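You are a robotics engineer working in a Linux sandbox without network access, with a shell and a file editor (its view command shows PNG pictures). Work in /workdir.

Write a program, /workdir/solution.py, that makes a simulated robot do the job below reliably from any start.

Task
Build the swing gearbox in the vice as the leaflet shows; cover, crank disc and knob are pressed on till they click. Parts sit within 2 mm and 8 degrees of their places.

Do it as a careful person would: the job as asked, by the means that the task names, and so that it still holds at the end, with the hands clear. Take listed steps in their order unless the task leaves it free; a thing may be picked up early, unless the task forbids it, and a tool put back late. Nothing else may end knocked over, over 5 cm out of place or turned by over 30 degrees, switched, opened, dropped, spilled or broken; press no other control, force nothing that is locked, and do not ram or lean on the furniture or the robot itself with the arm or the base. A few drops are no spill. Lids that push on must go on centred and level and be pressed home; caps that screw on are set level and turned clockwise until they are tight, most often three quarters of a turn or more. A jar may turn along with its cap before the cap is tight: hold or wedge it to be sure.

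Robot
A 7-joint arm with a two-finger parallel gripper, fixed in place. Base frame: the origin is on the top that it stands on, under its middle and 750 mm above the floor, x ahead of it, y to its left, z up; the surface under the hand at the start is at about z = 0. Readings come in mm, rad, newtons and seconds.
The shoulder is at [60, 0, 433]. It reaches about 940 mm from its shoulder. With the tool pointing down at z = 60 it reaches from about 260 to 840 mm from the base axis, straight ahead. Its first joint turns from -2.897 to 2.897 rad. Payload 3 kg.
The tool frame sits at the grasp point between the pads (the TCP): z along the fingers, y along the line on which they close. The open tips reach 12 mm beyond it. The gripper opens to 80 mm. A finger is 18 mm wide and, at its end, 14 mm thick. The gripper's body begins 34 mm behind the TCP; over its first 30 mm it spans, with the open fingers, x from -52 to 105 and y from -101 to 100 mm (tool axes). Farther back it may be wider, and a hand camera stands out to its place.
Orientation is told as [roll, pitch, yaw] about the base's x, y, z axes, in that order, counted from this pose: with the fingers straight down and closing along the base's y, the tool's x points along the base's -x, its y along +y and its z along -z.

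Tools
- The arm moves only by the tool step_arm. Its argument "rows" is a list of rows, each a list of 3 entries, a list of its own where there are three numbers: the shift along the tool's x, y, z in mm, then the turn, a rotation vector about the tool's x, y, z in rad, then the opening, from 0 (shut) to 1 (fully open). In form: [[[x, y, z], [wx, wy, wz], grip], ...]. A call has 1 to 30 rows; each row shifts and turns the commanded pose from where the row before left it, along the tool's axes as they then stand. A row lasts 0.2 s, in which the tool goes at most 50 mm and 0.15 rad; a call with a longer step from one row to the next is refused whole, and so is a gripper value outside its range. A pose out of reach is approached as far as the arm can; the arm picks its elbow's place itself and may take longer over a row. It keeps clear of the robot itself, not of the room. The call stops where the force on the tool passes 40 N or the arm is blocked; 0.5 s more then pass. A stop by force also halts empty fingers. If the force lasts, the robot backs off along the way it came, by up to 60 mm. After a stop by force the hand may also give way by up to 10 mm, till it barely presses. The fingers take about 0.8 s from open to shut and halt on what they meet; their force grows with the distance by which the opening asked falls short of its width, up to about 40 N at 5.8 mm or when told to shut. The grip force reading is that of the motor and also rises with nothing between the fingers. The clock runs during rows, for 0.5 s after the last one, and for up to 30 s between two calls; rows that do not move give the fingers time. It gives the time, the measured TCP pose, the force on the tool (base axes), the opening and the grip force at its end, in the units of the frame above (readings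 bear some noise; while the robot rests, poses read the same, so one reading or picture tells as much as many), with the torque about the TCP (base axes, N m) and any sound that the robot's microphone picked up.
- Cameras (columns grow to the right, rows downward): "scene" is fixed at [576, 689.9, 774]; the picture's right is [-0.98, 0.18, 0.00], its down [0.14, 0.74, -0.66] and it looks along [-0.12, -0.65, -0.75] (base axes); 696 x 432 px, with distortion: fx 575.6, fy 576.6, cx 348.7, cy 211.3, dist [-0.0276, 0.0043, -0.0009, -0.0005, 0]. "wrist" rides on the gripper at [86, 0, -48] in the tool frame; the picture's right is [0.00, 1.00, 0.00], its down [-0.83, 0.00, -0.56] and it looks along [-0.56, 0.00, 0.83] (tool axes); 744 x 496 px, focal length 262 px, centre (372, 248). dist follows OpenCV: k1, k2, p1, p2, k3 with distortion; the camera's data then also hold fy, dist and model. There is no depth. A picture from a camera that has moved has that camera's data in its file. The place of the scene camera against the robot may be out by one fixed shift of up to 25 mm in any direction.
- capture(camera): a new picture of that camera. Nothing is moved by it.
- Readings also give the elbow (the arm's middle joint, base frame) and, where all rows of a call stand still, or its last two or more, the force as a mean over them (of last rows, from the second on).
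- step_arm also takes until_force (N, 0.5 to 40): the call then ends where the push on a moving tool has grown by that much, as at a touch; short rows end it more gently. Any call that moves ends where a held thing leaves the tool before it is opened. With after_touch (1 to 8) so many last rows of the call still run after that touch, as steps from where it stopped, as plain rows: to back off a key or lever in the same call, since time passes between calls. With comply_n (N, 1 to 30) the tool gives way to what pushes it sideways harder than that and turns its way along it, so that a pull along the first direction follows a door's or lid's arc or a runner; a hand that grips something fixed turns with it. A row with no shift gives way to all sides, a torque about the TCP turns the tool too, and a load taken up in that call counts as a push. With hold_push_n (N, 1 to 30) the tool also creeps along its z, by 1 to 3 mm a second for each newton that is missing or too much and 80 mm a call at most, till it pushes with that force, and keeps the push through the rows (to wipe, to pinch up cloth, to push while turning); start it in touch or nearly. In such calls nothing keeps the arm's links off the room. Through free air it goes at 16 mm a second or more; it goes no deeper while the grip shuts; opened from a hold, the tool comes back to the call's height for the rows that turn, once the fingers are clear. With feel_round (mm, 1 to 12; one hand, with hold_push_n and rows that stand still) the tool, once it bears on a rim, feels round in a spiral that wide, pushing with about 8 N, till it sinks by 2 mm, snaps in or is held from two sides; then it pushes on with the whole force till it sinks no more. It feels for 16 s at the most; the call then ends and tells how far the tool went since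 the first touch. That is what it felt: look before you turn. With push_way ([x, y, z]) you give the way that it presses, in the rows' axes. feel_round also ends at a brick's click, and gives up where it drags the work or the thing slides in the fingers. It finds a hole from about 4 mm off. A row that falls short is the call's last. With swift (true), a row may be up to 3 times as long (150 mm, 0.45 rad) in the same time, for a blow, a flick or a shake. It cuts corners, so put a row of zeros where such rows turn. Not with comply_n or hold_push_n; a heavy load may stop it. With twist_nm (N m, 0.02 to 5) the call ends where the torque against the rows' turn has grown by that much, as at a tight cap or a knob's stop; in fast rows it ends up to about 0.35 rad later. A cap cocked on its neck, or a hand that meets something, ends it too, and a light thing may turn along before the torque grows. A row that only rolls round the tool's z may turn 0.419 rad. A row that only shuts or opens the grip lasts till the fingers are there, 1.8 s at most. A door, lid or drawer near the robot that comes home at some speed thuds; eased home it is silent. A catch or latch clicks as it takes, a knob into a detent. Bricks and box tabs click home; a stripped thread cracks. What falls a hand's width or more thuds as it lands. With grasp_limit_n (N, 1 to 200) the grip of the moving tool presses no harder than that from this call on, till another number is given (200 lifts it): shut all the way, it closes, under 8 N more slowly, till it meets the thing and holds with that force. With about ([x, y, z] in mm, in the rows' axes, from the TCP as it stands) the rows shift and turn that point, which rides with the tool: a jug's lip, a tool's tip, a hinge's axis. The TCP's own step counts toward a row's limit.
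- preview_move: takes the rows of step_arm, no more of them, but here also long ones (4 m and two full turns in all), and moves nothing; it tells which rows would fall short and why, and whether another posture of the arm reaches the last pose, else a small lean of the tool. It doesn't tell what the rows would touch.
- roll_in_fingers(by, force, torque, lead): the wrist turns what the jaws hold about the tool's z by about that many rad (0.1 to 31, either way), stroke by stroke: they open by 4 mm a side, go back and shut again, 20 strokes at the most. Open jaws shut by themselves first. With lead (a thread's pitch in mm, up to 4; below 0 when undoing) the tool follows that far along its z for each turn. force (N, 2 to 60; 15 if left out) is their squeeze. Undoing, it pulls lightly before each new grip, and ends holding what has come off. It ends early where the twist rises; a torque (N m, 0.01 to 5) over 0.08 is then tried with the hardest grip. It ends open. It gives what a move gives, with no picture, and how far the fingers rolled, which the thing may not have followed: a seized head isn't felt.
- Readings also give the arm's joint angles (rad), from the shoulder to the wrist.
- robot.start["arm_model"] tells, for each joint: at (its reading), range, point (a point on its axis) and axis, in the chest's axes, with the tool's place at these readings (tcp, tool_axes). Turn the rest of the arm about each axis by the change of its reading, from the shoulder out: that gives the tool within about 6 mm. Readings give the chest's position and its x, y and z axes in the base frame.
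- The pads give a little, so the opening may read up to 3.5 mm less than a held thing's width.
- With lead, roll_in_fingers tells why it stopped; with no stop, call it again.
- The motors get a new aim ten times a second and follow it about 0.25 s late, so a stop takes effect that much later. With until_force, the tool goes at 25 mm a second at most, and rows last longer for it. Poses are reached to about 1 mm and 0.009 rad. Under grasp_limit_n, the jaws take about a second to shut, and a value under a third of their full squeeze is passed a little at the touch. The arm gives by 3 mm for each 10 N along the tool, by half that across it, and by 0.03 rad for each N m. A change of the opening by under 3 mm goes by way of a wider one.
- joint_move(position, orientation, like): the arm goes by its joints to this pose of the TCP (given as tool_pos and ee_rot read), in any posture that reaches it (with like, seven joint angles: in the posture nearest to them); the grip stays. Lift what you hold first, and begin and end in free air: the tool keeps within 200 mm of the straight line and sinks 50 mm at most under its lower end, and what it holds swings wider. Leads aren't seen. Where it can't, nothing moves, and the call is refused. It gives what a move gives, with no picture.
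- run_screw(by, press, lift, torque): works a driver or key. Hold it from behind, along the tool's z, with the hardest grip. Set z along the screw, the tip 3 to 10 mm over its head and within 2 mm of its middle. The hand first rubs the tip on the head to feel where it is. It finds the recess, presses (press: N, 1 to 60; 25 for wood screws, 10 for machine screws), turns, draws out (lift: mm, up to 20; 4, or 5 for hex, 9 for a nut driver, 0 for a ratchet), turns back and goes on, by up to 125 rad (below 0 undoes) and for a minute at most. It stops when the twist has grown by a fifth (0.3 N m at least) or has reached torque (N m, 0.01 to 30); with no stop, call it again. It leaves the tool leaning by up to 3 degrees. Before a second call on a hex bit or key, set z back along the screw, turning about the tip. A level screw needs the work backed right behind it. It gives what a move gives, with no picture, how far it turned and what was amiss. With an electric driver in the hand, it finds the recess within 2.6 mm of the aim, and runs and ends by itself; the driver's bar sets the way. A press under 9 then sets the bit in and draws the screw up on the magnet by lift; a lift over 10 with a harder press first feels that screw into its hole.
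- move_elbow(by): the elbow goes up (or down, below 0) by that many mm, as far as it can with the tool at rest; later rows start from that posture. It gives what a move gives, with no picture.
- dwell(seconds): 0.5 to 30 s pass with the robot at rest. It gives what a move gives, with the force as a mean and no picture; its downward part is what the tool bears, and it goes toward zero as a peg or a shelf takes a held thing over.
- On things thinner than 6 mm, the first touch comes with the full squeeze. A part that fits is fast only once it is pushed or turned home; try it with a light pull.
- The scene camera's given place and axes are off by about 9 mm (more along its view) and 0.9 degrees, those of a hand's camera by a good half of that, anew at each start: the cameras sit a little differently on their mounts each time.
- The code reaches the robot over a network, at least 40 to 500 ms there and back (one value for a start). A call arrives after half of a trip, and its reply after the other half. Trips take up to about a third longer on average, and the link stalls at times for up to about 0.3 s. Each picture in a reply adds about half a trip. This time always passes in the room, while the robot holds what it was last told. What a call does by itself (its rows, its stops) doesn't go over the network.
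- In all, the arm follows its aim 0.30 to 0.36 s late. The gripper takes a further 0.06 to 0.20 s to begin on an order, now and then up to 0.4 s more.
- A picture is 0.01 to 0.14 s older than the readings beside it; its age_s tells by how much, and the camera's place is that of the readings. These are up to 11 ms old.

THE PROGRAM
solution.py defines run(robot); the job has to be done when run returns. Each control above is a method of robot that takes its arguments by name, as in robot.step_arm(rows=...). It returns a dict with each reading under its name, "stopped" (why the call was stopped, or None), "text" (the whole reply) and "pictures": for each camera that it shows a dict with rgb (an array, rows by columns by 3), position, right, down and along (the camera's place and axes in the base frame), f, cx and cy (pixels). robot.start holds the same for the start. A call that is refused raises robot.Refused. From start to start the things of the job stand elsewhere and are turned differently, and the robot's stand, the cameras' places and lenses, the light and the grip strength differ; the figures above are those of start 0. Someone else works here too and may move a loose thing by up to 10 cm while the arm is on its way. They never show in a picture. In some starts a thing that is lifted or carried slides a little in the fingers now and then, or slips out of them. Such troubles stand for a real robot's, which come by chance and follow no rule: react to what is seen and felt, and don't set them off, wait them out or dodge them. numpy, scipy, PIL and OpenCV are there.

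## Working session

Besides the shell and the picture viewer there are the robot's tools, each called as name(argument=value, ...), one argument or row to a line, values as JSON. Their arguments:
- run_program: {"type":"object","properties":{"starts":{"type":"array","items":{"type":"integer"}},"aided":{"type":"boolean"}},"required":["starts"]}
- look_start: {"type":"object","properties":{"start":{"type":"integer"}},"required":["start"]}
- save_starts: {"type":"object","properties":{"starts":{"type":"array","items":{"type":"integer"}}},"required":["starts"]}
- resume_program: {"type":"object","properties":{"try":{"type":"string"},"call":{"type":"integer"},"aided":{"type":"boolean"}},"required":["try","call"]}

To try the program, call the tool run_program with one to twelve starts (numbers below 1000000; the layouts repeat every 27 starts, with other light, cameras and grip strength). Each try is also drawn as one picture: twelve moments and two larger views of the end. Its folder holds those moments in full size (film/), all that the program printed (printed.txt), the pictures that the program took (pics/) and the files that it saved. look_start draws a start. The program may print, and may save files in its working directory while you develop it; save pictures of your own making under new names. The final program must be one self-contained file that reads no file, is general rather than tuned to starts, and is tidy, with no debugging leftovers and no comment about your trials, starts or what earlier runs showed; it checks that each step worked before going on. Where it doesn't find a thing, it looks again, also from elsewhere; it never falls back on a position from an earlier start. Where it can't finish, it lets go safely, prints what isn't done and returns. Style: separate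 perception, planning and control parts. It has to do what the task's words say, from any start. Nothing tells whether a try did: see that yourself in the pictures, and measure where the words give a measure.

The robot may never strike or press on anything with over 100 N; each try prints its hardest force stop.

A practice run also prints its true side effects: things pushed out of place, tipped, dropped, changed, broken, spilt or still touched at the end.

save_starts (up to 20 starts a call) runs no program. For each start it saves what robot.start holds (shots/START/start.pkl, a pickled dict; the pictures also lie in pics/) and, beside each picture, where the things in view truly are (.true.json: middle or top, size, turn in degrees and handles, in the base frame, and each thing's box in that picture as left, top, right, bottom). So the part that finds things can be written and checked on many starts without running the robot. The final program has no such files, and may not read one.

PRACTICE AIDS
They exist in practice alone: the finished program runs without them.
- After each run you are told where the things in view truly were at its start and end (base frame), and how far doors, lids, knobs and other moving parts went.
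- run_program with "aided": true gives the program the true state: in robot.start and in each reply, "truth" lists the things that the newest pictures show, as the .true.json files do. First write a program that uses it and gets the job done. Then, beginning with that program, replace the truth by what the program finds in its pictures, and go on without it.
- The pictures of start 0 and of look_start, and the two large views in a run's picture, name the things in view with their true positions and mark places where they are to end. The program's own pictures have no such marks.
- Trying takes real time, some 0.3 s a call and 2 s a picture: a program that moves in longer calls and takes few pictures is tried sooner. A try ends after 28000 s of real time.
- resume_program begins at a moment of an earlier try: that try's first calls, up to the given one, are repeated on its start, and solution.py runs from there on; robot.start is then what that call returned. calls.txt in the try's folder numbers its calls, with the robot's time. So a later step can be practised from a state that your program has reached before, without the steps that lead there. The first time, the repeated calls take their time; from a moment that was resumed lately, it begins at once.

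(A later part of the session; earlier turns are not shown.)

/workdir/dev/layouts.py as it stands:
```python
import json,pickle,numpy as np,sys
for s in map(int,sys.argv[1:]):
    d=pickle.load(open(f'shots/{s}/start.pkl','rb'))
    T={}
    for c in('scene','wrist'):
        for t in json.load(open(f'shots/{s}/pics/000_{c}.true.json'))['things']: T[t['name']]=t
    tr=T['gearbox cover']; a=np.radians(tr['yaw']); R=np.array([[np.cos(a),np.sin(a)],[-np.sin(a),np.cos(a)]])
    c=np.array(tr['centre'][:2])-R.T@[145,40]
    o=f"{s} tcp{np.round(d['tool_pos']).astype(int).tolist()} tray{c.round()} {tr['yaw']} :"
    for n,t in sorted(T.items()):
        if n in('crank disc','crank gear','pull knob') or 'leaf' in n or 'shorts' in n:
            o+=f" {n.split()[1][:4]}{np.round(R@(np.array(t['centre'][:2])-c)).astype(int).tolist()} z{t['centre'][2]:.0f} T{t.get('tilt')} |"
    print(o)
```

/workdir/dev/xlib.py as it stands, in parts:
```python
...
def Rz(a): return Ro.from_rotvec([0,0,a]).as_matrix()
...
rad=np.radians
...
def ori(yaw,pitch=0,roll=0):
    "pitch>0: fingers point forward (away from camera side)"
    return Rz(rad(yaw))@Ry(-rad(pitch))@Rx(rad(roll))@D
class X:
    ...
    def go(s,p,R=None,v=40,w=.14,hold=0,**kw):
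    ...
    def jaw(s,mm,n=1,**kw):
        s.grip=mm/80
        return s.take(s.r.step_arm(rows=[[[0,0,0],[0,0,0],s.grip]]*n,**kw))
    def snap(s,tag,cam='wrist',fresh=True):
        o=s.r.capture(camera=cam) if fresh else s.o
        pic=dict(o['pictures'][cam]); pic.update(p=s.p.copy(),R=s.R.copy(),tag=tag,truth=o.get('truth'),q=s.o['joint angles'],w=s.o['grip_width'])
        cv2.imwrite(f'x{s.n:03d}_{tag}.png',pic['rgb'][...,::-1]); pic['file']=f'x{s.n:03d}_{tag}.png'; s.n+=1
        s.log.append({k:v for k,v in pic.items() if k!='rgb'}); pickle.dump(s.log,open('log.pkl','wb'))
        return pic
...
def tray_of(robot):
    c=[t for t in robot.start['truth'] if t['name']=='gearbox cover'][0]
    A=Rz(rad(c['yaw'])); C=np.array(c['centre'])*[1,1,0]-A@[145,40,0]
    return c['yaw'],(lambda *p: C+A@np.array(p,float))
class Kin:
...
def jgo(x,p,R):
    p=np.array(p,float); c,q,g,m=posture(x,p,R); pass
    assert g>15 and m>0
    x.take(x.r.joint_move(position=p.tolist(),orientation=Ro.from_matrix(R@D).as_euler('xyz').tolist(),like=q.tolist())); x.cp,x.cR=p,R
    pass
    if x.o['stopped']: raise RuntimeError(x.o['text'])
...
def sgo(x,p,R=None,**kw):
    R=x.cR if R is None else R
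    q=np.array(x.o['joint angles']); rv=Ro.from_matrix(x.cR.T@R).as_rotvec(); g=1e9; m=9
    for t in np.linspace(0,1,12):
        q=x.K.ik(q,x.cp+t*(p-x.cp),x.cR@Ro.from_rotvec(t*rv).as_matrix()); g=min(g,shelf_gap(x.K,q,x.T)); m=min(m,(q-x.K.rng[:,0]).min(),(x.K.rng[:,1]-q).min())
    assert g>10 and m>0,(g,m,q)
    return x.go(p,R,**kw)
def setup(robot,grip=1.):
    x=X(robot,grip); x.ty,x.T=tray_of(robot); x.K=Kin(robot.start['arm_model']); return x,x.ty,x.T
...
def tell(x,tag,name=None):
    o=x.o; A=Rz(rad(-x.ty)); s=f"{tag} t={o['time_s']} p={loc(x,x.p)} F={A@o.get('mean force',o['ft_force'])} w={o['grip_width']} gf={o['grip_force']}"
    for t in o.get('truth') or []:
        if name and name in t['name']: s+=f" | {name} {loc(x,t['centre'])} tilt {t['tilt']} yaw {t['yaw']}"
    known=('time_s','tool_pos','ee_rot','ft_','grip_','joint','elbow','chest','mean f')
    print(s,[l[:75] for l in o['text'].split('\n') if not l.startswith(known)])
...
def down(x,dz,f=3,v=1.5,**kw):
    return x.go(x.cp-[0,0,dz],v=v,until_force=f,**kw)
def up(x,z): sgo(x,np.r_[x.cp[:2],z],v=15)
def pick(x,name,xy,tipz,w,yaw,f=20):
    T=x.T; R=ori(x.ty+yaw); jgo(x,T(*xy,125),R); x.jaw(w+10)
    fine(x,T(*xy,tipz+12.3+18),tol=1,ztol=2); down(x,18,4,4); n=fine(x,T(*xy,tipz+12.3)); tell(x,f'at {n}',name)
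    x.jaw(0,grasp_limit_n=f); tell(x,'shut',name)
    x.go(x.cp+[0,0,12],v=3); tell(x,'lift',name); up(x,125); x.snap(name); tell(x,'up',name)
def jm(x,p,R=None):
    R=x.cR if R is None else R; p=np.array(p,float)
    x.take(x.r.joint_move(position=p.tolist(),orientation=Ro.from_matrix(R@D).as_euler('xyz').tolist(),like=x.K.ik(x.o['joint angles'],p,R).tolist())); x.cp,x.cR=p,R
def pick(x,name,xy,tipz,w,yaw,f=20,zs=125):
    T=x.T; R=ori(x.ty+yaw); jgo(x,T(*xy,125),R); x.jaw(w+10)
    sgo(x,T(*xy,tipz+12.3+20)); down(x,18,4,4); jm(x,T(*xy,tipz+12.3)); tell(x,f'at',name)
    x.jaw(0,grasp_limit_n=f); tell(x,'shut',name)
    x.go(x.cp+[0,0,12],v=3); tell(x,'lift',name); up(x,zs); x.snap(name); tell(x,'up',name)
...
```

resume_program(
  try="010_start0",
  call=77,
  aided=true,
)

```text
start 0: the program ran to its end; ended at 193 s after 62 calls; force stops 0; side effects: gb cover is still touched; picture: runs/011_start0/film.png
truly, at the start (base frame, mm): thrust washer middle [583.0, 286.0, 20.0], turned -135.0 degrees; crank gear middle [351.0, 190.0, 21.0], turned -141.0 degrees; clutch shaft middle [626.0, 244.0, 42.0], turned -135.0 degrees; worm wheel middle [679.0, 276.0, 20.0], turned -135.0 degrees; clutch spring middle [665.0, 205.0, 20.0], turned -135.0 degrees; gearbox cover middle [467.0, 35.0, 21.0], turned -135.0 degrees; crank disc middle [631.0, 165.0, 16.0], turned -175.0 degrees; pull knob middle [521.0, 326.0, 11.0], turned -154.0 degrees; gearbox housing middle [535.0, 160.0, 35.0], turned -135.0 degrees; gearbox tray middle [541.0, 166.0, 11.0], turned -135.0 degrees
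truly, at the end (base frame, mm): crank gear middle [533.0, 159.0, 56.0], turned -145.0 degrees; clutch shaft middle [550.0, 175.0, 60.0], turned -135.0 degrees; gearbox cover middle [541.0, 166.0, 67.0], turned -135.0 degrees; crank disc middle [631.0, 165.0, 16.0], turned -175.0 degrees; pull knob middle [521.0, 326.0, 11.0], turned -154.0 degrees; gearbox housing middle [535.0, 160.0, 35.0], turned -135.0 degrees; gearbox tray middle [541.0, 166.0, 11.0], turned -135.0 degrees; gearbox leaflet middle [657.0, -90.0, 133.0], turned -127.0 degrees
-0.78  0.7 ] w=11.0 gf=8.4 | spring [-12.68  -0.31  90.  ] tilt 0 yaw -135.0 []
down t=155.9 p=[-12.54   1.25  96.4 ] F=[-0.71  0.14  0.6 ] w=11.0 gf=8.7 | spring [-12.68   1.11  86.  ] tilt 0 yaw -135.0 []
down t=157.4 p=[-13.25   0.83  91.2 ] F=[ 0.35 -0.78  0.3 ] w=11.0 gf=8.7 | spring [-13.39   0.4   81.  ] tilt 0 yaw -135.0 []
down t=158.9 p=[-13.04   0.76  87.3 ] F=[-0.42  0.28  0.9 ] w=11.0 gf=8.9 | spring [-13.39   0.4   77.  ] tilt 0 yaw -135.0 []
down t=160.4 p=[-12.97   0.68  82.9 ] F=[0.21 1.2  0.4 ] w=11.0 gf=8.4 | spring [-13.39   0.4   73.  ] tilt 0 yaw -135.0 []
down t=161.9 p=[-12.68   0.97  78.2 ] F=[-1.13 -0.71  1.1 ] w=11.0 gf=9.2 | spring [-12.68   1.11  68.  ] tilt 0 yaw -135.0 []
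open t=163.2 p=[-12.54   0.97  78.1 ] F=[0.08 0.15 0.17] w=19.8 gf=0.1 | spring [-13.39  -1.01  56.  ] tilt 0 yaw -136.0 []
up t=164.8 p=[-13.46  -0.38 124.9 ] F=[ 0.49  0.07 -0.8 ] w=19.8 gf=0.1 | spring [-13.39  -1.01  56.  ] tilt 0 yaw -136.0 []
at t=172.8 p=[145.42  39.86  29.2 ] F=[-0.49  0.21 -0.5 ] w=60.1 gf=0.0 | cover [145.  40.  21.] tilt 0 yaw -135.0 []
shut t=174.8 p=[145.49  39.79  29.  ] F=[-0.14 -0.04 -0.09] w=49.3 gf=39.8 | cover [145.  40.  21.] tilt 0 yaw -135.0 []
lift t=176.4 p=[145.42  39.86  41.3 ] F=[-0.14 -0.99  0.3 ] w=49.3 gf=40.0 | cover [145.  40.  33.] tilt 0 yaw -135.0 []
up t=178.6 p=[145.28  40.28 125.  ] F=[0.42 0.57 0.2 ] w=49.3 gf=40.1 | cover [145.  40. 117.] tilt 0 yaw -135.0 []
over t=181.8 p=[ -0.17   0.33 103.7 ] F=[ 1.2  -0.92 -0.1 ] w=49.3 gf=40.3 | cover [-0.66  0.4  95.  ] tilt 0 yaw -135.0 []
down t=183.3 p=[-0.03  0.05 97.5 ] F=[-0.21  0.21 -0.6 ] w=49.3 gf=39.9 | cover [ 0.04 -0.31 89.  ] tilt 0 yaw -135.0 []
down t=184.8 p=[ 0.75  0.4  93.6 ] F=[-1.41  0.    0.6 ] w=49.3 gf=39.6 | cover [ 0.75  0.4  85.  ] tilt 0 yaw -135.0 []
down t=186.2 p=[ 0.11  0.05 89.4 ] F=[-0.42  0.   -0.5 ] w=49.3 gf=40.0 | cover [ 0.04 -0.31 81.  ] tilt 0 yaw -135.0 []
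down t=187.8 p=[ 0.18  0.26 85.8 ] F=[-0.07 -0.35  0.  ] w=49.3 gf=40.0 | cover [-0.66  0.4  77.  ] tilt 0 yaw -135.0 []
down t=189.2 p=[ 0.18  0.12 80.5 ] F=[ 0.14 -0.14 -0.4 ] w=49.3 gf=39.9 | cover [-0.66  0.4  72.  ] tilt 0 yaw -135.0 []
down t=190.8 p=[ 0.96  0.19 76.4 ] F=[-0.28 -0.57  0.  ] w=49.3 gf=39.8 | cover [ 0.75  0.4  68.  ] tilt 0 yaw -135.0 []
down t=192.3 p=[ 0.61 -0.45 74.8 ] F=[ 0.35 -3.04 -0.3 ] w=49.3 gf=39.9 | cover [ 0.04 -0.31 67.  ] tilt 0 yaw -135.0 ['heard: snap', 'stopped in row 3: the force on the tool changed by as much as was asked; th']
```

```bash
cd /workdir && cat runs/011_start0/printed.txt | cut -c1-220 | head -40; ls runs/011_start0 runs/011_start0/film
```

```text
open t=103.6 p=[-12.47   0.61  84.7 ] F=[-0.1   0.27  0.03] w=16.1 gf=0.0 | shaft [-12.68  -0.31  60.  ] tilt 0 yaw -135.0 []
up t=105.2 p=[-11.27  -0.02 123.8 ] F=[ 0.28 -0.14  0.1 ] w=16.1 gf=0.0 | shaft [-12.68  -0.31  60.  ] tilt 0 yaw -135.0 []
at t=114.3 p=[-174.9    19.78   29.5 ] F=[-0.07 -0.49 -0.1 ] w=38.9 gf=0.1 | wheel [-175.32   19.49   20.  ] tilt 0 yaw -135.0 []
shut t=116.0 p=[-174.75   19.78   29.4 ] F=[ 0.04 -0.3  -0.03] w=28.4 gf=17.9 | wheel [-175.32   19.49   20.  ] tilt 0 yaw -135.0 []
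lift t=117.7 p=[-174.97   19.85   40.3 ] F=[-0.07 -0.35 -0.3 ] w=28.4 gf=17.3 | wheel [-174.61   20.2    31.  ] tilt 0 yaw -135.0 []
up t=119.8 p=[-176.31   20.48  124.8 ] F=[-1.2  -0.35  0.2 ] w=28.4 gf=17.7 | wheel [-176.73   20.91  116.  ] tilt 0 yaw -135.0 []
over t=123.6 p=[-13.04  -0.23 103.5 ] F=[ 0.49  0.35 -0.3 ] w=28.4 gf=17.7 | wheel [-12.68  -0.31  94.  ] tilt 0 yaw -135.0 []
down t=125.0 p=[-12.97  -0.31  99.6 ] F=[ 0.21 -0.49  0.  ] w=28.4 gf=17.6 | wheel [-12.68  -0.31  90.  ] tilt 0 yaw -135.0 []
down t=126.6 p=[-12.9   -0.23  94.5 ] F=[ 0.42 -0.   -1.  ] w=28.4 gf=17.5 | wheel [-12.68  -0.31  85.  ] tilt 0 yaw -135.0 []
down t=128.1 p=[-13.39  -1.3   89.6 ] F=[ 0.14  0.14 -0.5 ] w=28.4 gf=17.5 | wheel [-13.39  -1.01  80.  ] tilt 0 yaw -135.0 []
down t=129.6 p=[-12.68   0.26  85.5 ] F=[ 0.64 -0.21  0.1 ] w=28.4 gf=18.2 | wheel [-13.39   0.4   76.  ] tilt 0 yaw -135.0 []
down t=131.1 p=[-12.68  -1.01  81.  ] F=[0.   0.57 0.3 ] w=28.4 gf=17.3 | wheel [-12.68  -1.72  72.  ] tilt 0 yaw -135.0 []
down t=132.6 p=[-12.9   -0.66  76.2 ] F=[-0.71 -0.57 -1.2 ] w=28.4 gf=17.2 | wheel [-12.68  -0.31  67.  ] tilt 0 yaw -135.0 []
open t=133.9 p=[-12.9   -0.66  76.1 ] F=[ 0.37  0.14 -0.05] w=36.5 gf=0.0 | wheel [-12.68  -0.31  46.  ] tilt 0 yaw -125.0 []
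up t=135.6 p=[-12.76   0.76 125.6 ] F=[-0.28  0.14  0.2 ] w=36.5 gf=0.0 | wheel [-12.68  -0.31  46.  ] tilt 0 yaw -125.0 []
at t=143.7 p=[-114.86   59.87   29.6 ] F=[ 0.71 -0.57 -0.3 ] w=21.5 gf=0.0 | spring [-115.22   59.8    20.  ] tilt 0 yaw -135.0 []
shut t=145.6 p=[-114.93   59.94   29.6 ] F=[-0.16  0.28  0.15] w=11.0 gf=8.5 | spring [-115.22   59.8    20.  ] tilt 0 yaw -135.0 []
lift t=147.3 p=[-114.79   59.52   41.3 ] F=[-1.2  -0.21 -0.1 ] w=11.0 gf=8.4 | spring [-115.22   59.8    31.  ] tilt 0 yaw -135.0 []
up t=149.4 p=[-113.94   59.23  125.6 ] F=[-0.35  1.34 -0.1 ] w=11.0 gf=8.6 | spring [-114.51   59.09  116.  ] tilt 0 yaw -135.0 []
over t=152.8 p=[-12.97   0.12 105.  ] F=[-0.14 -0.14  0.2 ] w=11.0 gf=8.5 | spring [-12.68  -0.31  95.  ] tilt 0 yaw -135.0 []
down t=154.4 p=[-12.9   -0.23 100.3 ] F=[ 0.64 -0.78  0.7 ] w=11.0 gf=8.4 | spring [-12.68  -0.31  90.  ] tilt 0 yaw -135.0 []
down t=155.9 p=[-12.54   1.25  96.4 ] F=[-0.71  0.14  0.6 ] w=11.0 gf=8.7 | spring [-12.68   1.11  86.  ] tilt 0 yaw -135.0 []
down t=157.4 p=[-13.25   0.83  91.2 ] F=[ 0.35 -0.78  0.3 ] w=11.0 gf=8.7 | spring [-13.39   0.4   81.  ] tilt 0 yaw -135.0 []
down t=158.9 p=[-13.04   0.76  87.3 ] F=[-0.42  0.28  0.9 ] w=11.0 gf=8.9 | spring [-13.39   0.4   77.  ] tilt 0 yaw -135.0 []
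down t=160.4 p=[-12.97   0.68  82.9 ] F=[0.21 1.2  0.4 ] w=11.0 gf=8.4 | spring [-13.39   0.4   73.  ] tilt 0 yaw -135.0 []
down t=161.9 p=[-12.68   0.97  78.2 ] F=[-1.13 -0.71  1.1 ] w=11.0 gf=9.2 | spring [-12.68   1.11  68.  ] tilt 0 yaw -135.0 []
open t=163.2 p=[-12.54   0.97  78.1 ] F=[0.08 0.15 0.17] w=19.8 gf=0.1 | spring [-13.39  -1.01  56.  ] tilt 0 yaw -136.0 []
up t=164.8 p=[-13.46  -0.38 124.9 ] F=[ 0.49  0.07 -0.8 ] w=19.8 gf=0.1 | spring [-13.39  -1.01  56.  ] tilt 0 yaw -136.0 []
at t=172.8 p=[145.42  39.86  29.2 ] F=[-0.49  0.21 -0.5 ] w=60.1 gf=0.0 | cover [145.  40.  21.] tilt 0 yaw -135.0 []
shut t=174.8 p=[145.49  39.79  29.  ] F=[-0.14 -0.04 -0.09] w=49.3 gf=39.8 | cover [145.  40.  21.] tilt 0 yaw -135.0 []
lift t=176.4 p=[145.42  39.86  41.3 ] F=[-0.14 -0.99  0.3 ] w=49.3 gf=40.0 | cover [145.  40.  33.] tilt 0 yaw -135.0 []
up t=178.6 p=[145.28  40.28 125.  ] F=[0.42 0.57 0.2 ] w=49.3 gf=40.1 | cover [145.  40. 117.] tilt 0 yaw -135.0 []
over t=181.8 p=[ -0.17   0.33 103.7 ] F=[ 1.2  -0.92 -0.1 ] w=49.3 gf=40.3 | cover [-0.66  0.4  95.  ] tilt 0 yaw -135.0 []
down t=183.3 p=[-0.03  0.05 97.5 ] F=[-0.21  0.21 -0.6 ] w=49.3 gf=39.9 | cover [ 0.04 -0.31 89.  ] tilt 0 yaw -135.0 []
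down t=184.8 p=[ 0.75  0.4  93.6 ] F=[-1.41  0.    0.6 ] w=49.3 gf=39.6 | cover [ 0.75  0.4  85.  ] tilt 0 yaw -135.0 []
down t=186.2 p=[ 0.11  0.05 89.4 ] F=[-0.42  0.   -0.5 ] w=49.3 gf=40.0 | cover [ 0.04 -0.31 81.  ] tilt 0 yaw -135.0 []
down t=187.8 p=[ 0.18  0.26 85.8 ] F=[-0.07 -0.35  0.  ] w=49.3 gf=40.0 | cover [-0.66  0.4  77.  ] tilt 0 yaw -135.0 []
down t=189.2 p=[ 0.18  0.12 80.5 ] F=[ 0.14 -0.14 -0.4 ] w=49.3 gf=39.9 | cover [-0.66  0.4  72.  ] tilt 0 yaw -135.0 []
down t=190.8 p=[ 0.96  0.19 76.4 ] F=[-0.28 -0.57  0.  ] w=49.3 gf=39.8 | cover [ 0.75  0.4  68.  ] tilt 0 yaw -135.0 []
down t=192.3 p=[ 0.61 -0.45 74.8 ] F=[ 0.35 -3.04 -0.3 ] w=49.3 gf=39.9 | cover [ 0.04 -0.31 67.  ] tilt 0 yaw -135.0 ['heard: snap', 'stopped in row 3: the force on the tool changed by as much as was asked; th']
runs/011_start0:
calls.txt
film
film.png
log.pkl
pics
printed.txt
solution.py
x000_a.png
x001_wheel.png
x002_w.png
x003_spring.png
x004_w.png
x005_cover.png
x006_c.png

runs/011_start0/film:
00_49s.png
01_60s.png
02_72s.png
03_83s.png
04_94s.png
05_105s.png
06_111s.png
07_125s.png
08_141s.png
09_157s.png
10_176s.png
11_193s.png
```

View /workdir/runs/011_start0/film.png

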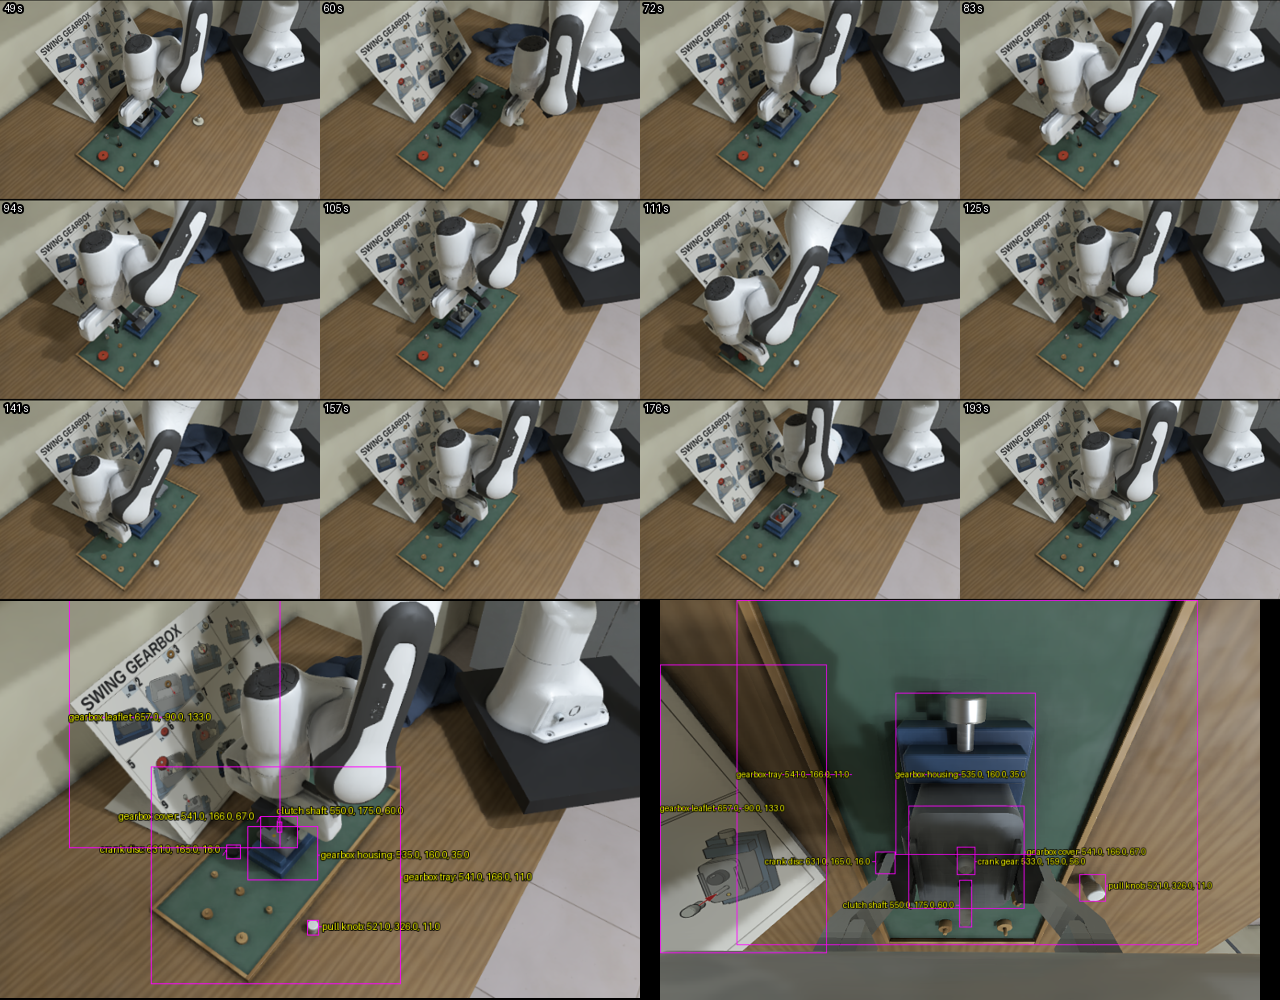

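```bash
cd /workdir && cat dev/mont.py dev/g.py dev/crop.py; python - <<'E'
import cv2,glob,numpy as np
fs=sorted(glob.glob('runs/011_start0/x0*.png'))
ims=[cv2.resize(cv2.imread(f)[170:440,237:507],None,fx=1.6,fy=1.6,interpolation=cv2.INTER_CUBIC) for f in fs]
ims+= [np.zeros_like(ims[0])]*(8-len(ims))
cv2.imwrite('v/a.png',np.vstack([np.hstack(ims[:4]),np.hstack(ims[4:])]))
E
tail -5 runs/011_start0/calls.txt | cut -c1-200
```

```text
import sys, cv2, numpy as np
def mont(files,out,cols=3,scale=1.0):
    ims=[cv2.imread(f) if isinstance(f,str) else f for f in files]
    ims=[cv2.resize(i,None,fx=scale,fy=scale,interpolation=cv2.INTER_AREA if scale<1 else cv2.INTER_CUBIC) for i in ims]
    h=max(i.shape[0] for i in ims); w=max(i.shape[1] for i in ims)
    rows=(len(ims)+cols-1)//cols
    M=np.zeros((rows*h,cols*w,3),np.uint8)
    for k,i in enumerate(ims):
        M[k//cols*h:k//cols*h+i.shape[0],k%cols*w:k%cols*w+i.shape[1]]=i
    cv2.imwrite(out,M)
if __name__=='__main__':
    mont(sys.argv[4:],sys.argv[1],int(sys.argv[2]),float(sys.argv[3]))
import numpy as np,pickle,cv2,glob
from scipy.spatial.transform import Rotation as Ro
np.set_printoptions(precision=2,suppress=True,linewidth=200)
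def load(run):
    d=glob.glob(f'/workdir/runs/{run}*')[0]
    L=pickle.load(open(d+'/log.pkl','rb'))
    for l in L: l['rgb']=cv2.imread(d+'/'+l['file'])[...,::-1].copy()
    return L
def ray(l,u,v):
    d=l['right']*(u-l['cx'])/l['f']+l['down']*(v-l['cy'])/l['f']+l['along']
    return l['position'],d/np.linalg.norm(d)
def tri(rays):
    A=sum(np.eye(3)-np.outer(d,d) for o,d in rays); b=sum((np.eye(3)-np.outer(d,d))@o for o,d in rays)
    p=np.linalg.solve(A,b); return p,[round(np.linalg.norm(np.cross(p-o,d)),1) for o,d in rays]
def Rz(a): return Ro.from_rotvec([0,0,np.radians(a)]).as_matrix()
import sys; sys.path.insert(0,'/workdir/dev')
from g import *; from mont import mont
def proj(l,p):
    d=np.asarray(p,float)-l['position']; return np.stack([l['cx']+l['f']*(d@l['right'])/(d@l['along']),l['cy']+l['f']*(d@l['down'])/(d@l['along'])],-1)
def crop(l,c,h=70,s=4,gamma=1.):
    u,v=int(c[0]),int(c[1]); im=cv2.copyMakeBorder(l['rgb'][...,::-1],300,300,300,300,0)[v+300-h:v+300+h,u+300-h:u+300+h]
    im=(255*(im/255.)**gamma).astype(np.uint8)
    im=cv2.resize(im,None,fx=s,fy=s,interpolation=cv2.INTER_CUBIC); cv2.putText(im,f"{l.get('file')} {u-h},{v-h} x{s}",(3,14),0,.5,(0,255,255),1); return im
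135 187.8 s step_arm
136 189.2 s step_arm
137 190.8 s step_arm
138 192.3 s step_arm
139 192.6 s capture
```

View /workdir/v/a.png

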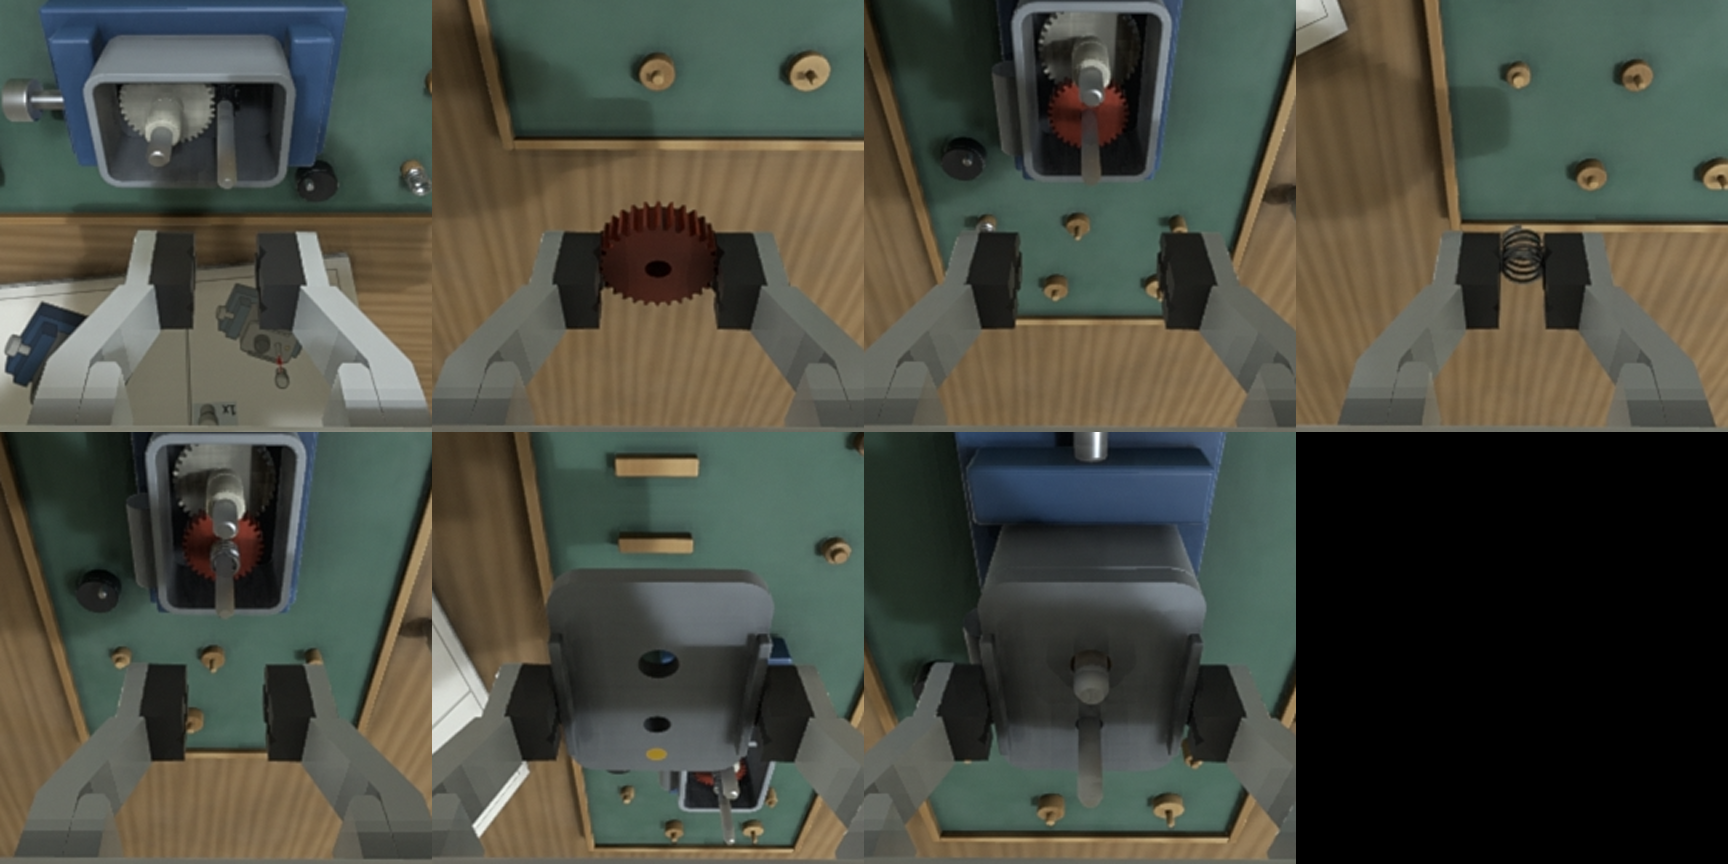

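View /workdir/runs/005_start16/x004_leaf.png

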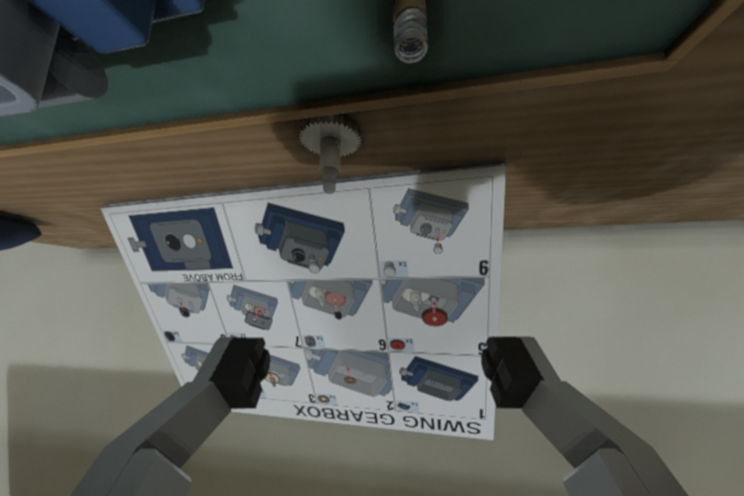

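```bash
cd /workdir && cat > dev/e1.py <<'E'
def seat(x,name,n,dz=3,f=5):
    for i in range(n):
        o=down(x,dz,f); tell(x,'down',name)
        if o['stopped']: break
def run(robot):
    x,ty,T=setup(robot,0.); x.cR=ori(ty+180)
    for i in range(4):
        x.go(x.cp-[0,0,1],hold=2); tell(x,'press','cover')
    x.go(x.cp+[0,0,4],hold=2); tell(x,'back','cover')
    for i in range(3):
        x.go(x.cp+[0,0,1],hold=2); tell(x,'pull','cover')
    x.go(x.cp-[0,0,3],hold=2); tell(x,'back','cover')
    x.jaw(62); tell(x,'open','cover'); up(x,135); tell(x,'up','cover'); x.snap('a')
    jgo(x,T(225,120,140),ori(ty+90)); sgo(x,T(230,175,125)); x.snap('leaf'); sgo(x,T(100,160,125)); x.snap('leaf'); sgo(x,T(-40,140,125)); x.snap('leaf');sgo(x,T(-63,64,135))
    pick(x,'disc',(-62.8,64.5),10,22,180,40)
    jgo(x,T(11,0,125),ori(ty+180)); jm(x,T(11,0,96)); tell(x,'over','disc'); x.snap('d')
    for i in range(24):
        o=x.go(x.cp-[0,0,1],hold=2); tell(x,'press','disc')
        if o['mean force'][2]>20: break
    x.snap('d')
    x.cp=x.p.copy(); x.go(x.cp+[0,0,5]); tell(x,'back','disc')
    x.jaw(32); tell(x,'open','disc'); up(x,135); tell(x,'up','disc'); x.snap('w')
    pick(x,'knob',(-99,-127),8,17,180,40,135)
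    jgo(x,T(-13,0,135),ori(ty+180)); jm(x,T(-13,0,112)); tell(x,'over','knob'); x.snap('d')
    for i in range(28):
        o=x.go(x.cp-[0,0,1],hold=2); tell(x,'press','knob')
        if o['mean force'][2]>20: break
    x.snap('d')
    x.cp=x.p.copy(); x.go(x.cp+[0,0,5]); tell(x,'back','knob')
    x.jaw(32); tell(x,'open','knob'); up(x,145); tell(x,'up','knob'); x.snap('w')
    print(x.o['truth'])
E
cat dev/xlib.py dev/e1.py > solution.py
```

```text
(no output)
```

resume_program(
  try="011_start0",
  call=138,
  aided=true,
)

```text
start 0: the program ran to its end; ended at 343 s after 106 calls; force stops 1, the hardest at 40 N; side effects: none; picture: runs/012_start0/film.png
truly, at the start (base frame, mm): thrust washer middle [583.0, 286.0, 20.0], turned -135.0 degrees; crank gear middle [351.0, 190.0, 21.0], turned -141.0 degrees; clutch shaft middle [626.0, 244.0, 42.0], turned -135.0 degrees; worm wheel middle [679.0, 276.0, 20.0], turned -135.0 degrees; clutch spring middle [665.0, 205.0, 20.0], turned -135.0 degrees; gearbox cover middle [467.0, 35.0, 21.0], turned -135.0 degrees; crank disc middle [631.0, 165.0, 16.0], turned -175.0 degrees; pull knob middle [521.0, 326.0, 11.0], turned -154.0 degrees; gearbox housing middle [535.0, 160.0, 35.0], turned -135.0 degrees; gearbox tray middle [541.0, 166.0, 11.0], turned -135.0 degrees
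truly, at the end (base frame, mm): gearbox cover middle [541.0, 166.0, 68.0], turned -135.0 degrees; crank disc middle [632.0, 165.0, 16.0], turned -175.0 degrees; pull knob middle [521.0, 326.0, 11.0], turned -154.0 degrees; gearbox housing middle [536.0, 160.0, 35.0], turned -135.0 degrees; gearbox tray middle [541.0, 166.0, 11.0], turned -135.0 degrees; gearbox leaflet middle [657.0, -90.0, 133.0], turned -127.0 degrees
[ 0.34  0.23 -0.1 ] w=0.0 gf=31.1 | knob [ 46.01 -87.28  11.  ] tilt 0 yaw -154.0 ['stops so far: 1, the hardest at 40 N']
press t=334.4 p=[-11.69   0.12  86.2 ] F=[-0.13 -0.06  0.  ] w=0.0 gf=30.8 | knob [ 46.01 -87.28  11.  ] tilt 0 yaw -154.0 ['stops so far: 1, the hardest at 40 N']
press t=335.9 p=[-12.47  -0.38  85.2 ] F=[ 0.3  -0.11  0.05] w=0.0 gf=31.0 | knob [ 46.01 -87.28  11.  ] tilt 0 yaw -154.0 ['stops so far: 1, the hardest at 40 N']
press t=337.4 p=[-12.54  -0.45  84.  ] F=[-0.4   0.24  0.1 ] w=0.0 gf=31.1 | knob [ 46.01 -87.28  11.  ] tilt 0 yaw -154.0 ['stops so far: 1, the hardest at 40 N']
back t=338.9 p=[-12.47  -0.23  89.  ] F=[ 0.92 -0.07  1.1 ] w=0.0 gf=31.0 | knob [ 46.01 -87.28  11.  ] tilt 0 yaw -154.0 ['stops so far: 1, the hardest at 40 N']
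open t=340.4 p=[-12.54  -0.16  89.  ] F=[-0.14  0.1   0.01] w=31.9 gf=0.0 | knob [ 46.01 -87.28  11.  ] tilt 0 yaw -154.0 ['stops so far: 1, the hardest at 40 N']
up t=342.1 p=[-13.89   0.47 145.5 ] F=[0.85 0.57 0.2 ] w=31.9 gf=0.1 | knob [ 46.01 -87.28  11.  ] tilt 0 yaw -154.0 ['stops so far: 1, the hardest at 40 N']
[{'name': 'crank gear', 'centre': [533.0, 158.0, 56.0], 'size': [36.0, 36.0, 41.0], 'yaw': -145.0, 'tilt': 0, 'foot_top_z': [35.0, 76.0]}, {'name': 'clutch shaft', 'centre': [550.0, 175.0, 60.0], 'size': [10.0, 10.0, 56.0], 'yaw': -135.0, 'tilt': 0, 'foot_top_z': [32.0, 88.0]}, {'name': 'worm wheel', 'centre': [550.0, 174.0, 46.0], 'size': [29.0, 29.0, 8.0], 'yaw': -125.0, 'tilt': 0, 'foot_top_z': [42.0, 50.0]}, {'name': 'clutch spring', 'centre': [550.0, 175.0, 56.0], 'size': [11.0, 11.0, 11.0], 'yaw': -136.0, 'tilt': 0, 'foot_top_z': [50.0, 61.0]}, {'name': 'gearbox cover', 'centre': [541.0, 166.0, 68.0], 'size': [72.0, 50.0, 9.0], 'yaw': -135.0, 'tilt': 0, 'foot_top_z': [63.0, 72.0]}, {'name': 'crank disc', 'centre': [632.0, 165.0, 16.0], 'size': [22.0, 22.0, 16.0], 'yaw': -175.0, 'tilt': 0, 'foot_top_z': [8.0, 24.0]}, {'name': 'pull knob', 'centre': [521.0, 326.0, 11.0], 'size': [17.0, 17.0, 21.0], 'yaw': -154.0, 'tilt': 0, 'foot_top_z': [0.0, 21.0]}, {'name': 'gearbox housing', 'centre': [536.0, 160.0, 35.0], 'size': [136.0, 72.0, 54.0], 'yaw': -135.0, 'tilt': 0, 'foot_top_z': [8.0, 62.0]}, {'name': 'gearbox tray', 'centre': [541.0, 166.0, 11.0], 'size': [440.0, 200.0, 22.0], 'yaw': -135.0, 'tilt': 0, 'foot_top_z': [0.0, 22.0]}, {'name': 'gearbox leaflet', 'centre': [657.0, -90.0, 133.0], 'size': [420.0, 193.0, 265.0], 'yaw': -127.0, 'tilt': 0, 'foot_top_z': [0.0, 265.0]}]
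```

```bash
cd /workdir && cat runs/012_start0/printed.txt | cut -c1-220 | head -19; python dev/layouts.py 0; python - <<'E'
import cv2,glob,numpy as np
fs=sorted(glob.glob('runs/012_start0/x0*leaf.png'))
ims=[cv2.resize(cv2.imread(f)[::-1,::-1][100:400,150:600],None,fx=2,fy=2,interpolation=cv2.INTER_CUBIC) for f in fs]
ims+= [cv2.resize(cv2.imread('runs/012_start0/x000_a.png')[100:400,150:600],None,fx=2,fy=2,interpolation=cv2.INTER_CUBIC)]
cv2.imwrite('v/a.png',np.vstack([np.hstack(ims[:2]),np.hstack(ims[2:])]))
E
```

```text
press t=193.8 p=[145.49  40.07  74.9 ] F=[ 1.54 -2.76  1.33] w=49.2 gf=40.3 | cover [145.  40.  67.] tilt 0 yaw -135.0 []
press t=195.3 p=[145.42  40.14  74.9 ] F=[ 0.9  -4.45  3.4 ] w=49.2 gf=39.9 | cover [145.  40.  67.] tilt 0 yaw -135.0 []
press t=196.8 p=[145.49  40.21  74.9 ] F=[ 1.34 -4.94  6.16] w=49.2 gf=40.2 | cover [145.  40.  67.] tilt 0 yaw -135.0 []
press t=198.3 p=[145.42  40.28  74.9 ] F=[ 2.41 -5.18  8.62] w=49.2 gf=39.9 | cover [145.  40.  67.] tilt 0 yaw -135.0 []
back t=199.8 p=[145.42  40.28  74.9 ] F=[-3.16 -1.55 -2.25] w=49.2 gf=40.0 | cover [145.  40.  67.] tilt 0 yaw -135.0 []
pull t=201.3 p=[145.42  40.28  74.9 ] F=[ 0.29 -2.62 -4.66] w=49.2 gf=39.6 | cover [145.  40.  67.] tilt 0 yaw -135.0 []
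pull t=202.8 p=[145.49  40.35  75.  ] F=[ 0.14 -2.33 -7.79] w=49.2 gf=40.4 | cover [145.  40.  67.] tilt 0 yaw -135.0 []
pull t=204.3 p=[143.94  40.49  79.1 ] F=[ 0.16  0.12 -0.14] w=49.2 gf=39.8 | cover [143.59  40.    71.  ] tilt 0 yaw -135.0 ['heard: pop']
back t=205.8 p=[144.58  40.28  76.2 ] F=[ 2.08 -0.34  1.24] w=49.2 gf=39.9 | cover [144.29  40.71  68.  ] tilt 0 yaw -135.0 []
open t=207.1 p=[144.51  40.21  76.1 ] F=[0.3  0.08 0.03] w=62.2 gf=0.1 | cover [145.  40.  68.] tilt 0 yaw -135.0 []
up t=209.0 p=[144.29  40.42 133.7 ] F=[-0.14 -0.71  1.1 ] w=62.2 gf=0.1 | cover [145.  40.  68.] tilt 0 yaw -135.0 []
at t=228.2 p=[-62.96  64.11  25.4 ] F=[ 2.26 -2.55  6.  ] w=32.0 gf=0.0 | disc [ 81.36 105.05  16.  ] tilt 0 yaw -175.0 []
shut t=229.7 p=[-64.45  63.19  25.3 ] F=[ 3.37 -1.17  6.95] w=9.7 gf=0.1 | disc [ 81.36 105.05  16.  ] tilt 0 yaw -175.0 ['stops so far: 1, the hardest at 40 N', 'stopped in row 1: the force on the tool passed its limit 
lift t=231.4 p=[-65.22  63.83  37.3 ] F=[-0.14  0.71 -0.1 ] w=0.1 gf=31.2 | disc [ 81.36 105.05  16.  ] tilt 0 yaw -175.0 ['stops so far: 1, the hardest at 40 N']
up t=233.7 p=[-63.53  63.97 127.3 ] F=[-0.64  0.78 -0.5 ] w=0.1 gf=30.8 | disc [ 81.36 105.05  16.  ] tilt 0 yaw -175.0 ['stops so far: 1, the hardest at 40 N']
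over t=237.1 p=[10.3  -0.52 96.1 ] F=[-0.42 -0.42  0.  ] w=0.1 gf=30.6 | disc [ 81.36 105.05  16.  ] tilt 0 yaw -175.0 ['stops so far: 1, the hardest at 40 N']
press t=239.1 p=[11.14  0.05 95.  ] F=[ 0.18  0.04 -0.14] w=0.1 gf=31.2 | disc [ 81.36 105.05  16.  ] tilt 0 yaw -175.0 ['stops so far: 1, the hardest at 40 N']
press t=240.6 p=[11.14  0.05 95.  ] F=[-0.22 -0.12  0.04] w=0.1 gf=30.9 | disc [ 81.36 105.05  16.  ] tilt 0 yaw -175.0 ['stops so far: 1, the hardest at 40 N']
press t=242.1 p=[10.51 -0.02 93.2 ] F=[-0.21  0.15  0.25] w=0.1 gf=31.0 | disc [ 81.36 105.05  16.  ] tilt 0 yaw -175.0 ['stops so far: 1, the hardest at 40 N']
0 tcp[472, 288, 310] tray[541. 166.] -135.0 : disc[-63, 64] z16 T0 | gear[117, -152] z21 T0 | knob[-99, -128] z11 T0 |
```

View /workdir/v/a.png

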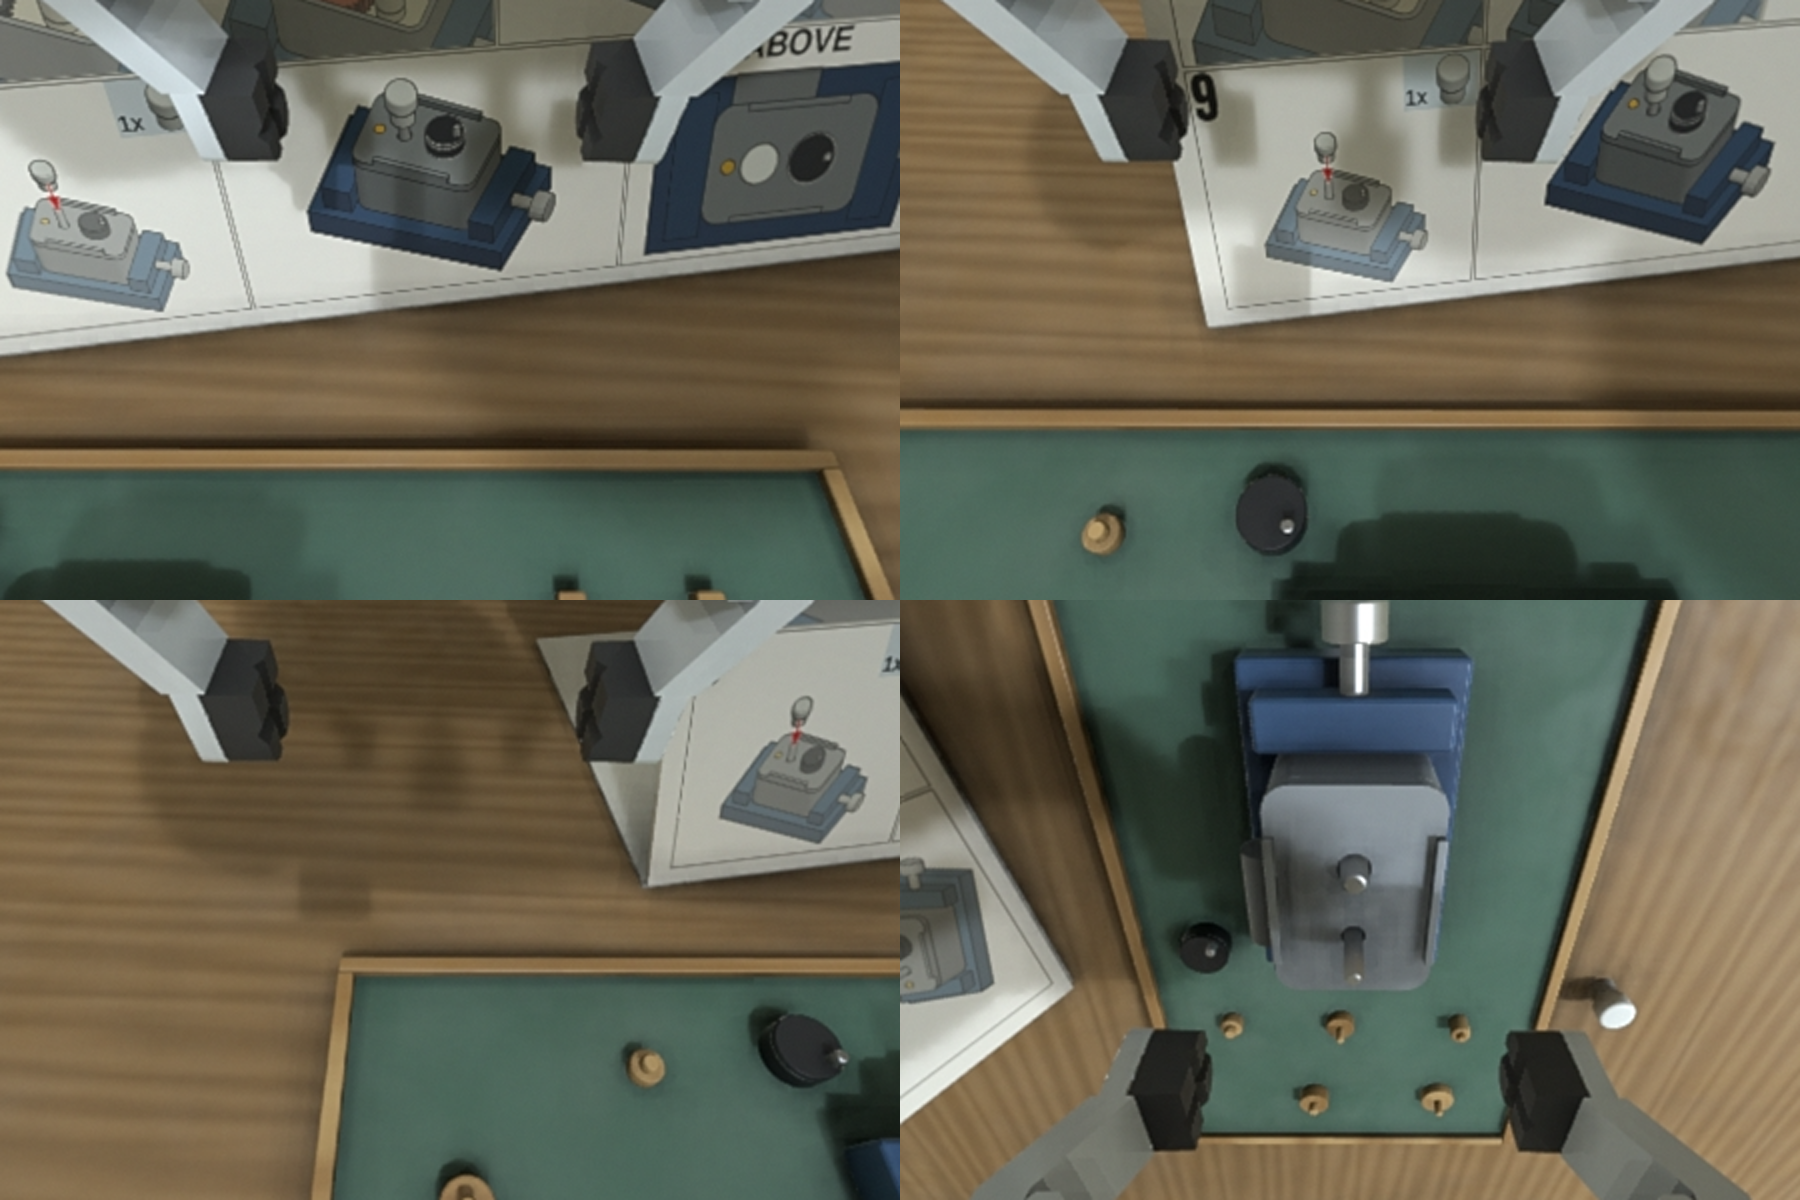

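```bash
cd /workdir && python - <<'E'
s=open('dev/xlib.py').read()
s=s.replace("""    c=[t for t in robot.start['truth'] if t['name']=='gearbox cover'][0]
    A=Rz(rad(c['yaw'])); C=np.array(c['centre'])*[1,1,0]-A@[145,40,0]
""","""    c=[t for t in robot.start['truth'] if t['name']=='gearbox tray'][0]
    A=Rz(rad(c['yaw'])); C=np.array(c['centre'])*[1,1,0]; C=A@(np.round(A.T@C/5)*5)
""")
open('dev/xlib.py','w').write(s)
E
cat > dev/e1.py <<'E'
def run(robot):
    x,ty,T=setup(robot,0.); x.cR=ori(ty+180); print(T(0,0,0))
    x.jaw(62); tell(x,'open','cover'); up(x,135); tell(x,'up','cover'); x.snap('a')
    pick(x,'disc',(-62.8,64.5),10,22,90,40)
    jgo(x,T(11,0,125),ori(ty+130)); jm(x,T(11,0,96)); tell(x,'over','disc'); x.snap('d')
    for i in range(24):
        o=x.go(x.cp-[0,0,1],hold=2); tell(x,'press','disc')
        if o['mean force'][2]>20: break
    x.snap('d')
    x.go(x.cp+[0,0,6]); tell(x,'back','disc')
    x.jaw(32); tell(x,'open','disc'); up(x,135); tell(x,'up','disc'); x.snap('w')
    pick(x,'knob',(-99,-127.5),8,17,180,40,135)
    jgo(x,T(-13,0,135),ori(ty+180)); jm(x,T(-13,0,112)); tell(x,'over','knob'); x.snap('d')
    for i in range(28):
        o=x.go(x.cp-[0,0,1],hold=2); tell(x,'press','knob')
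        if o['mean force'][2]>20: break
    x.snap('d')
    x.go(x.cp+[0,0,6]); tell(x,'back','knob')
    x.jaw(32); tell(x,'open','knob'); up(x,145); tell(x,'up','knob'); x.snap('w')
    print(x.o['truth'])
E
cat dev/xlib.py dev/e1.py > solution.py
```

```text
(no output)
```

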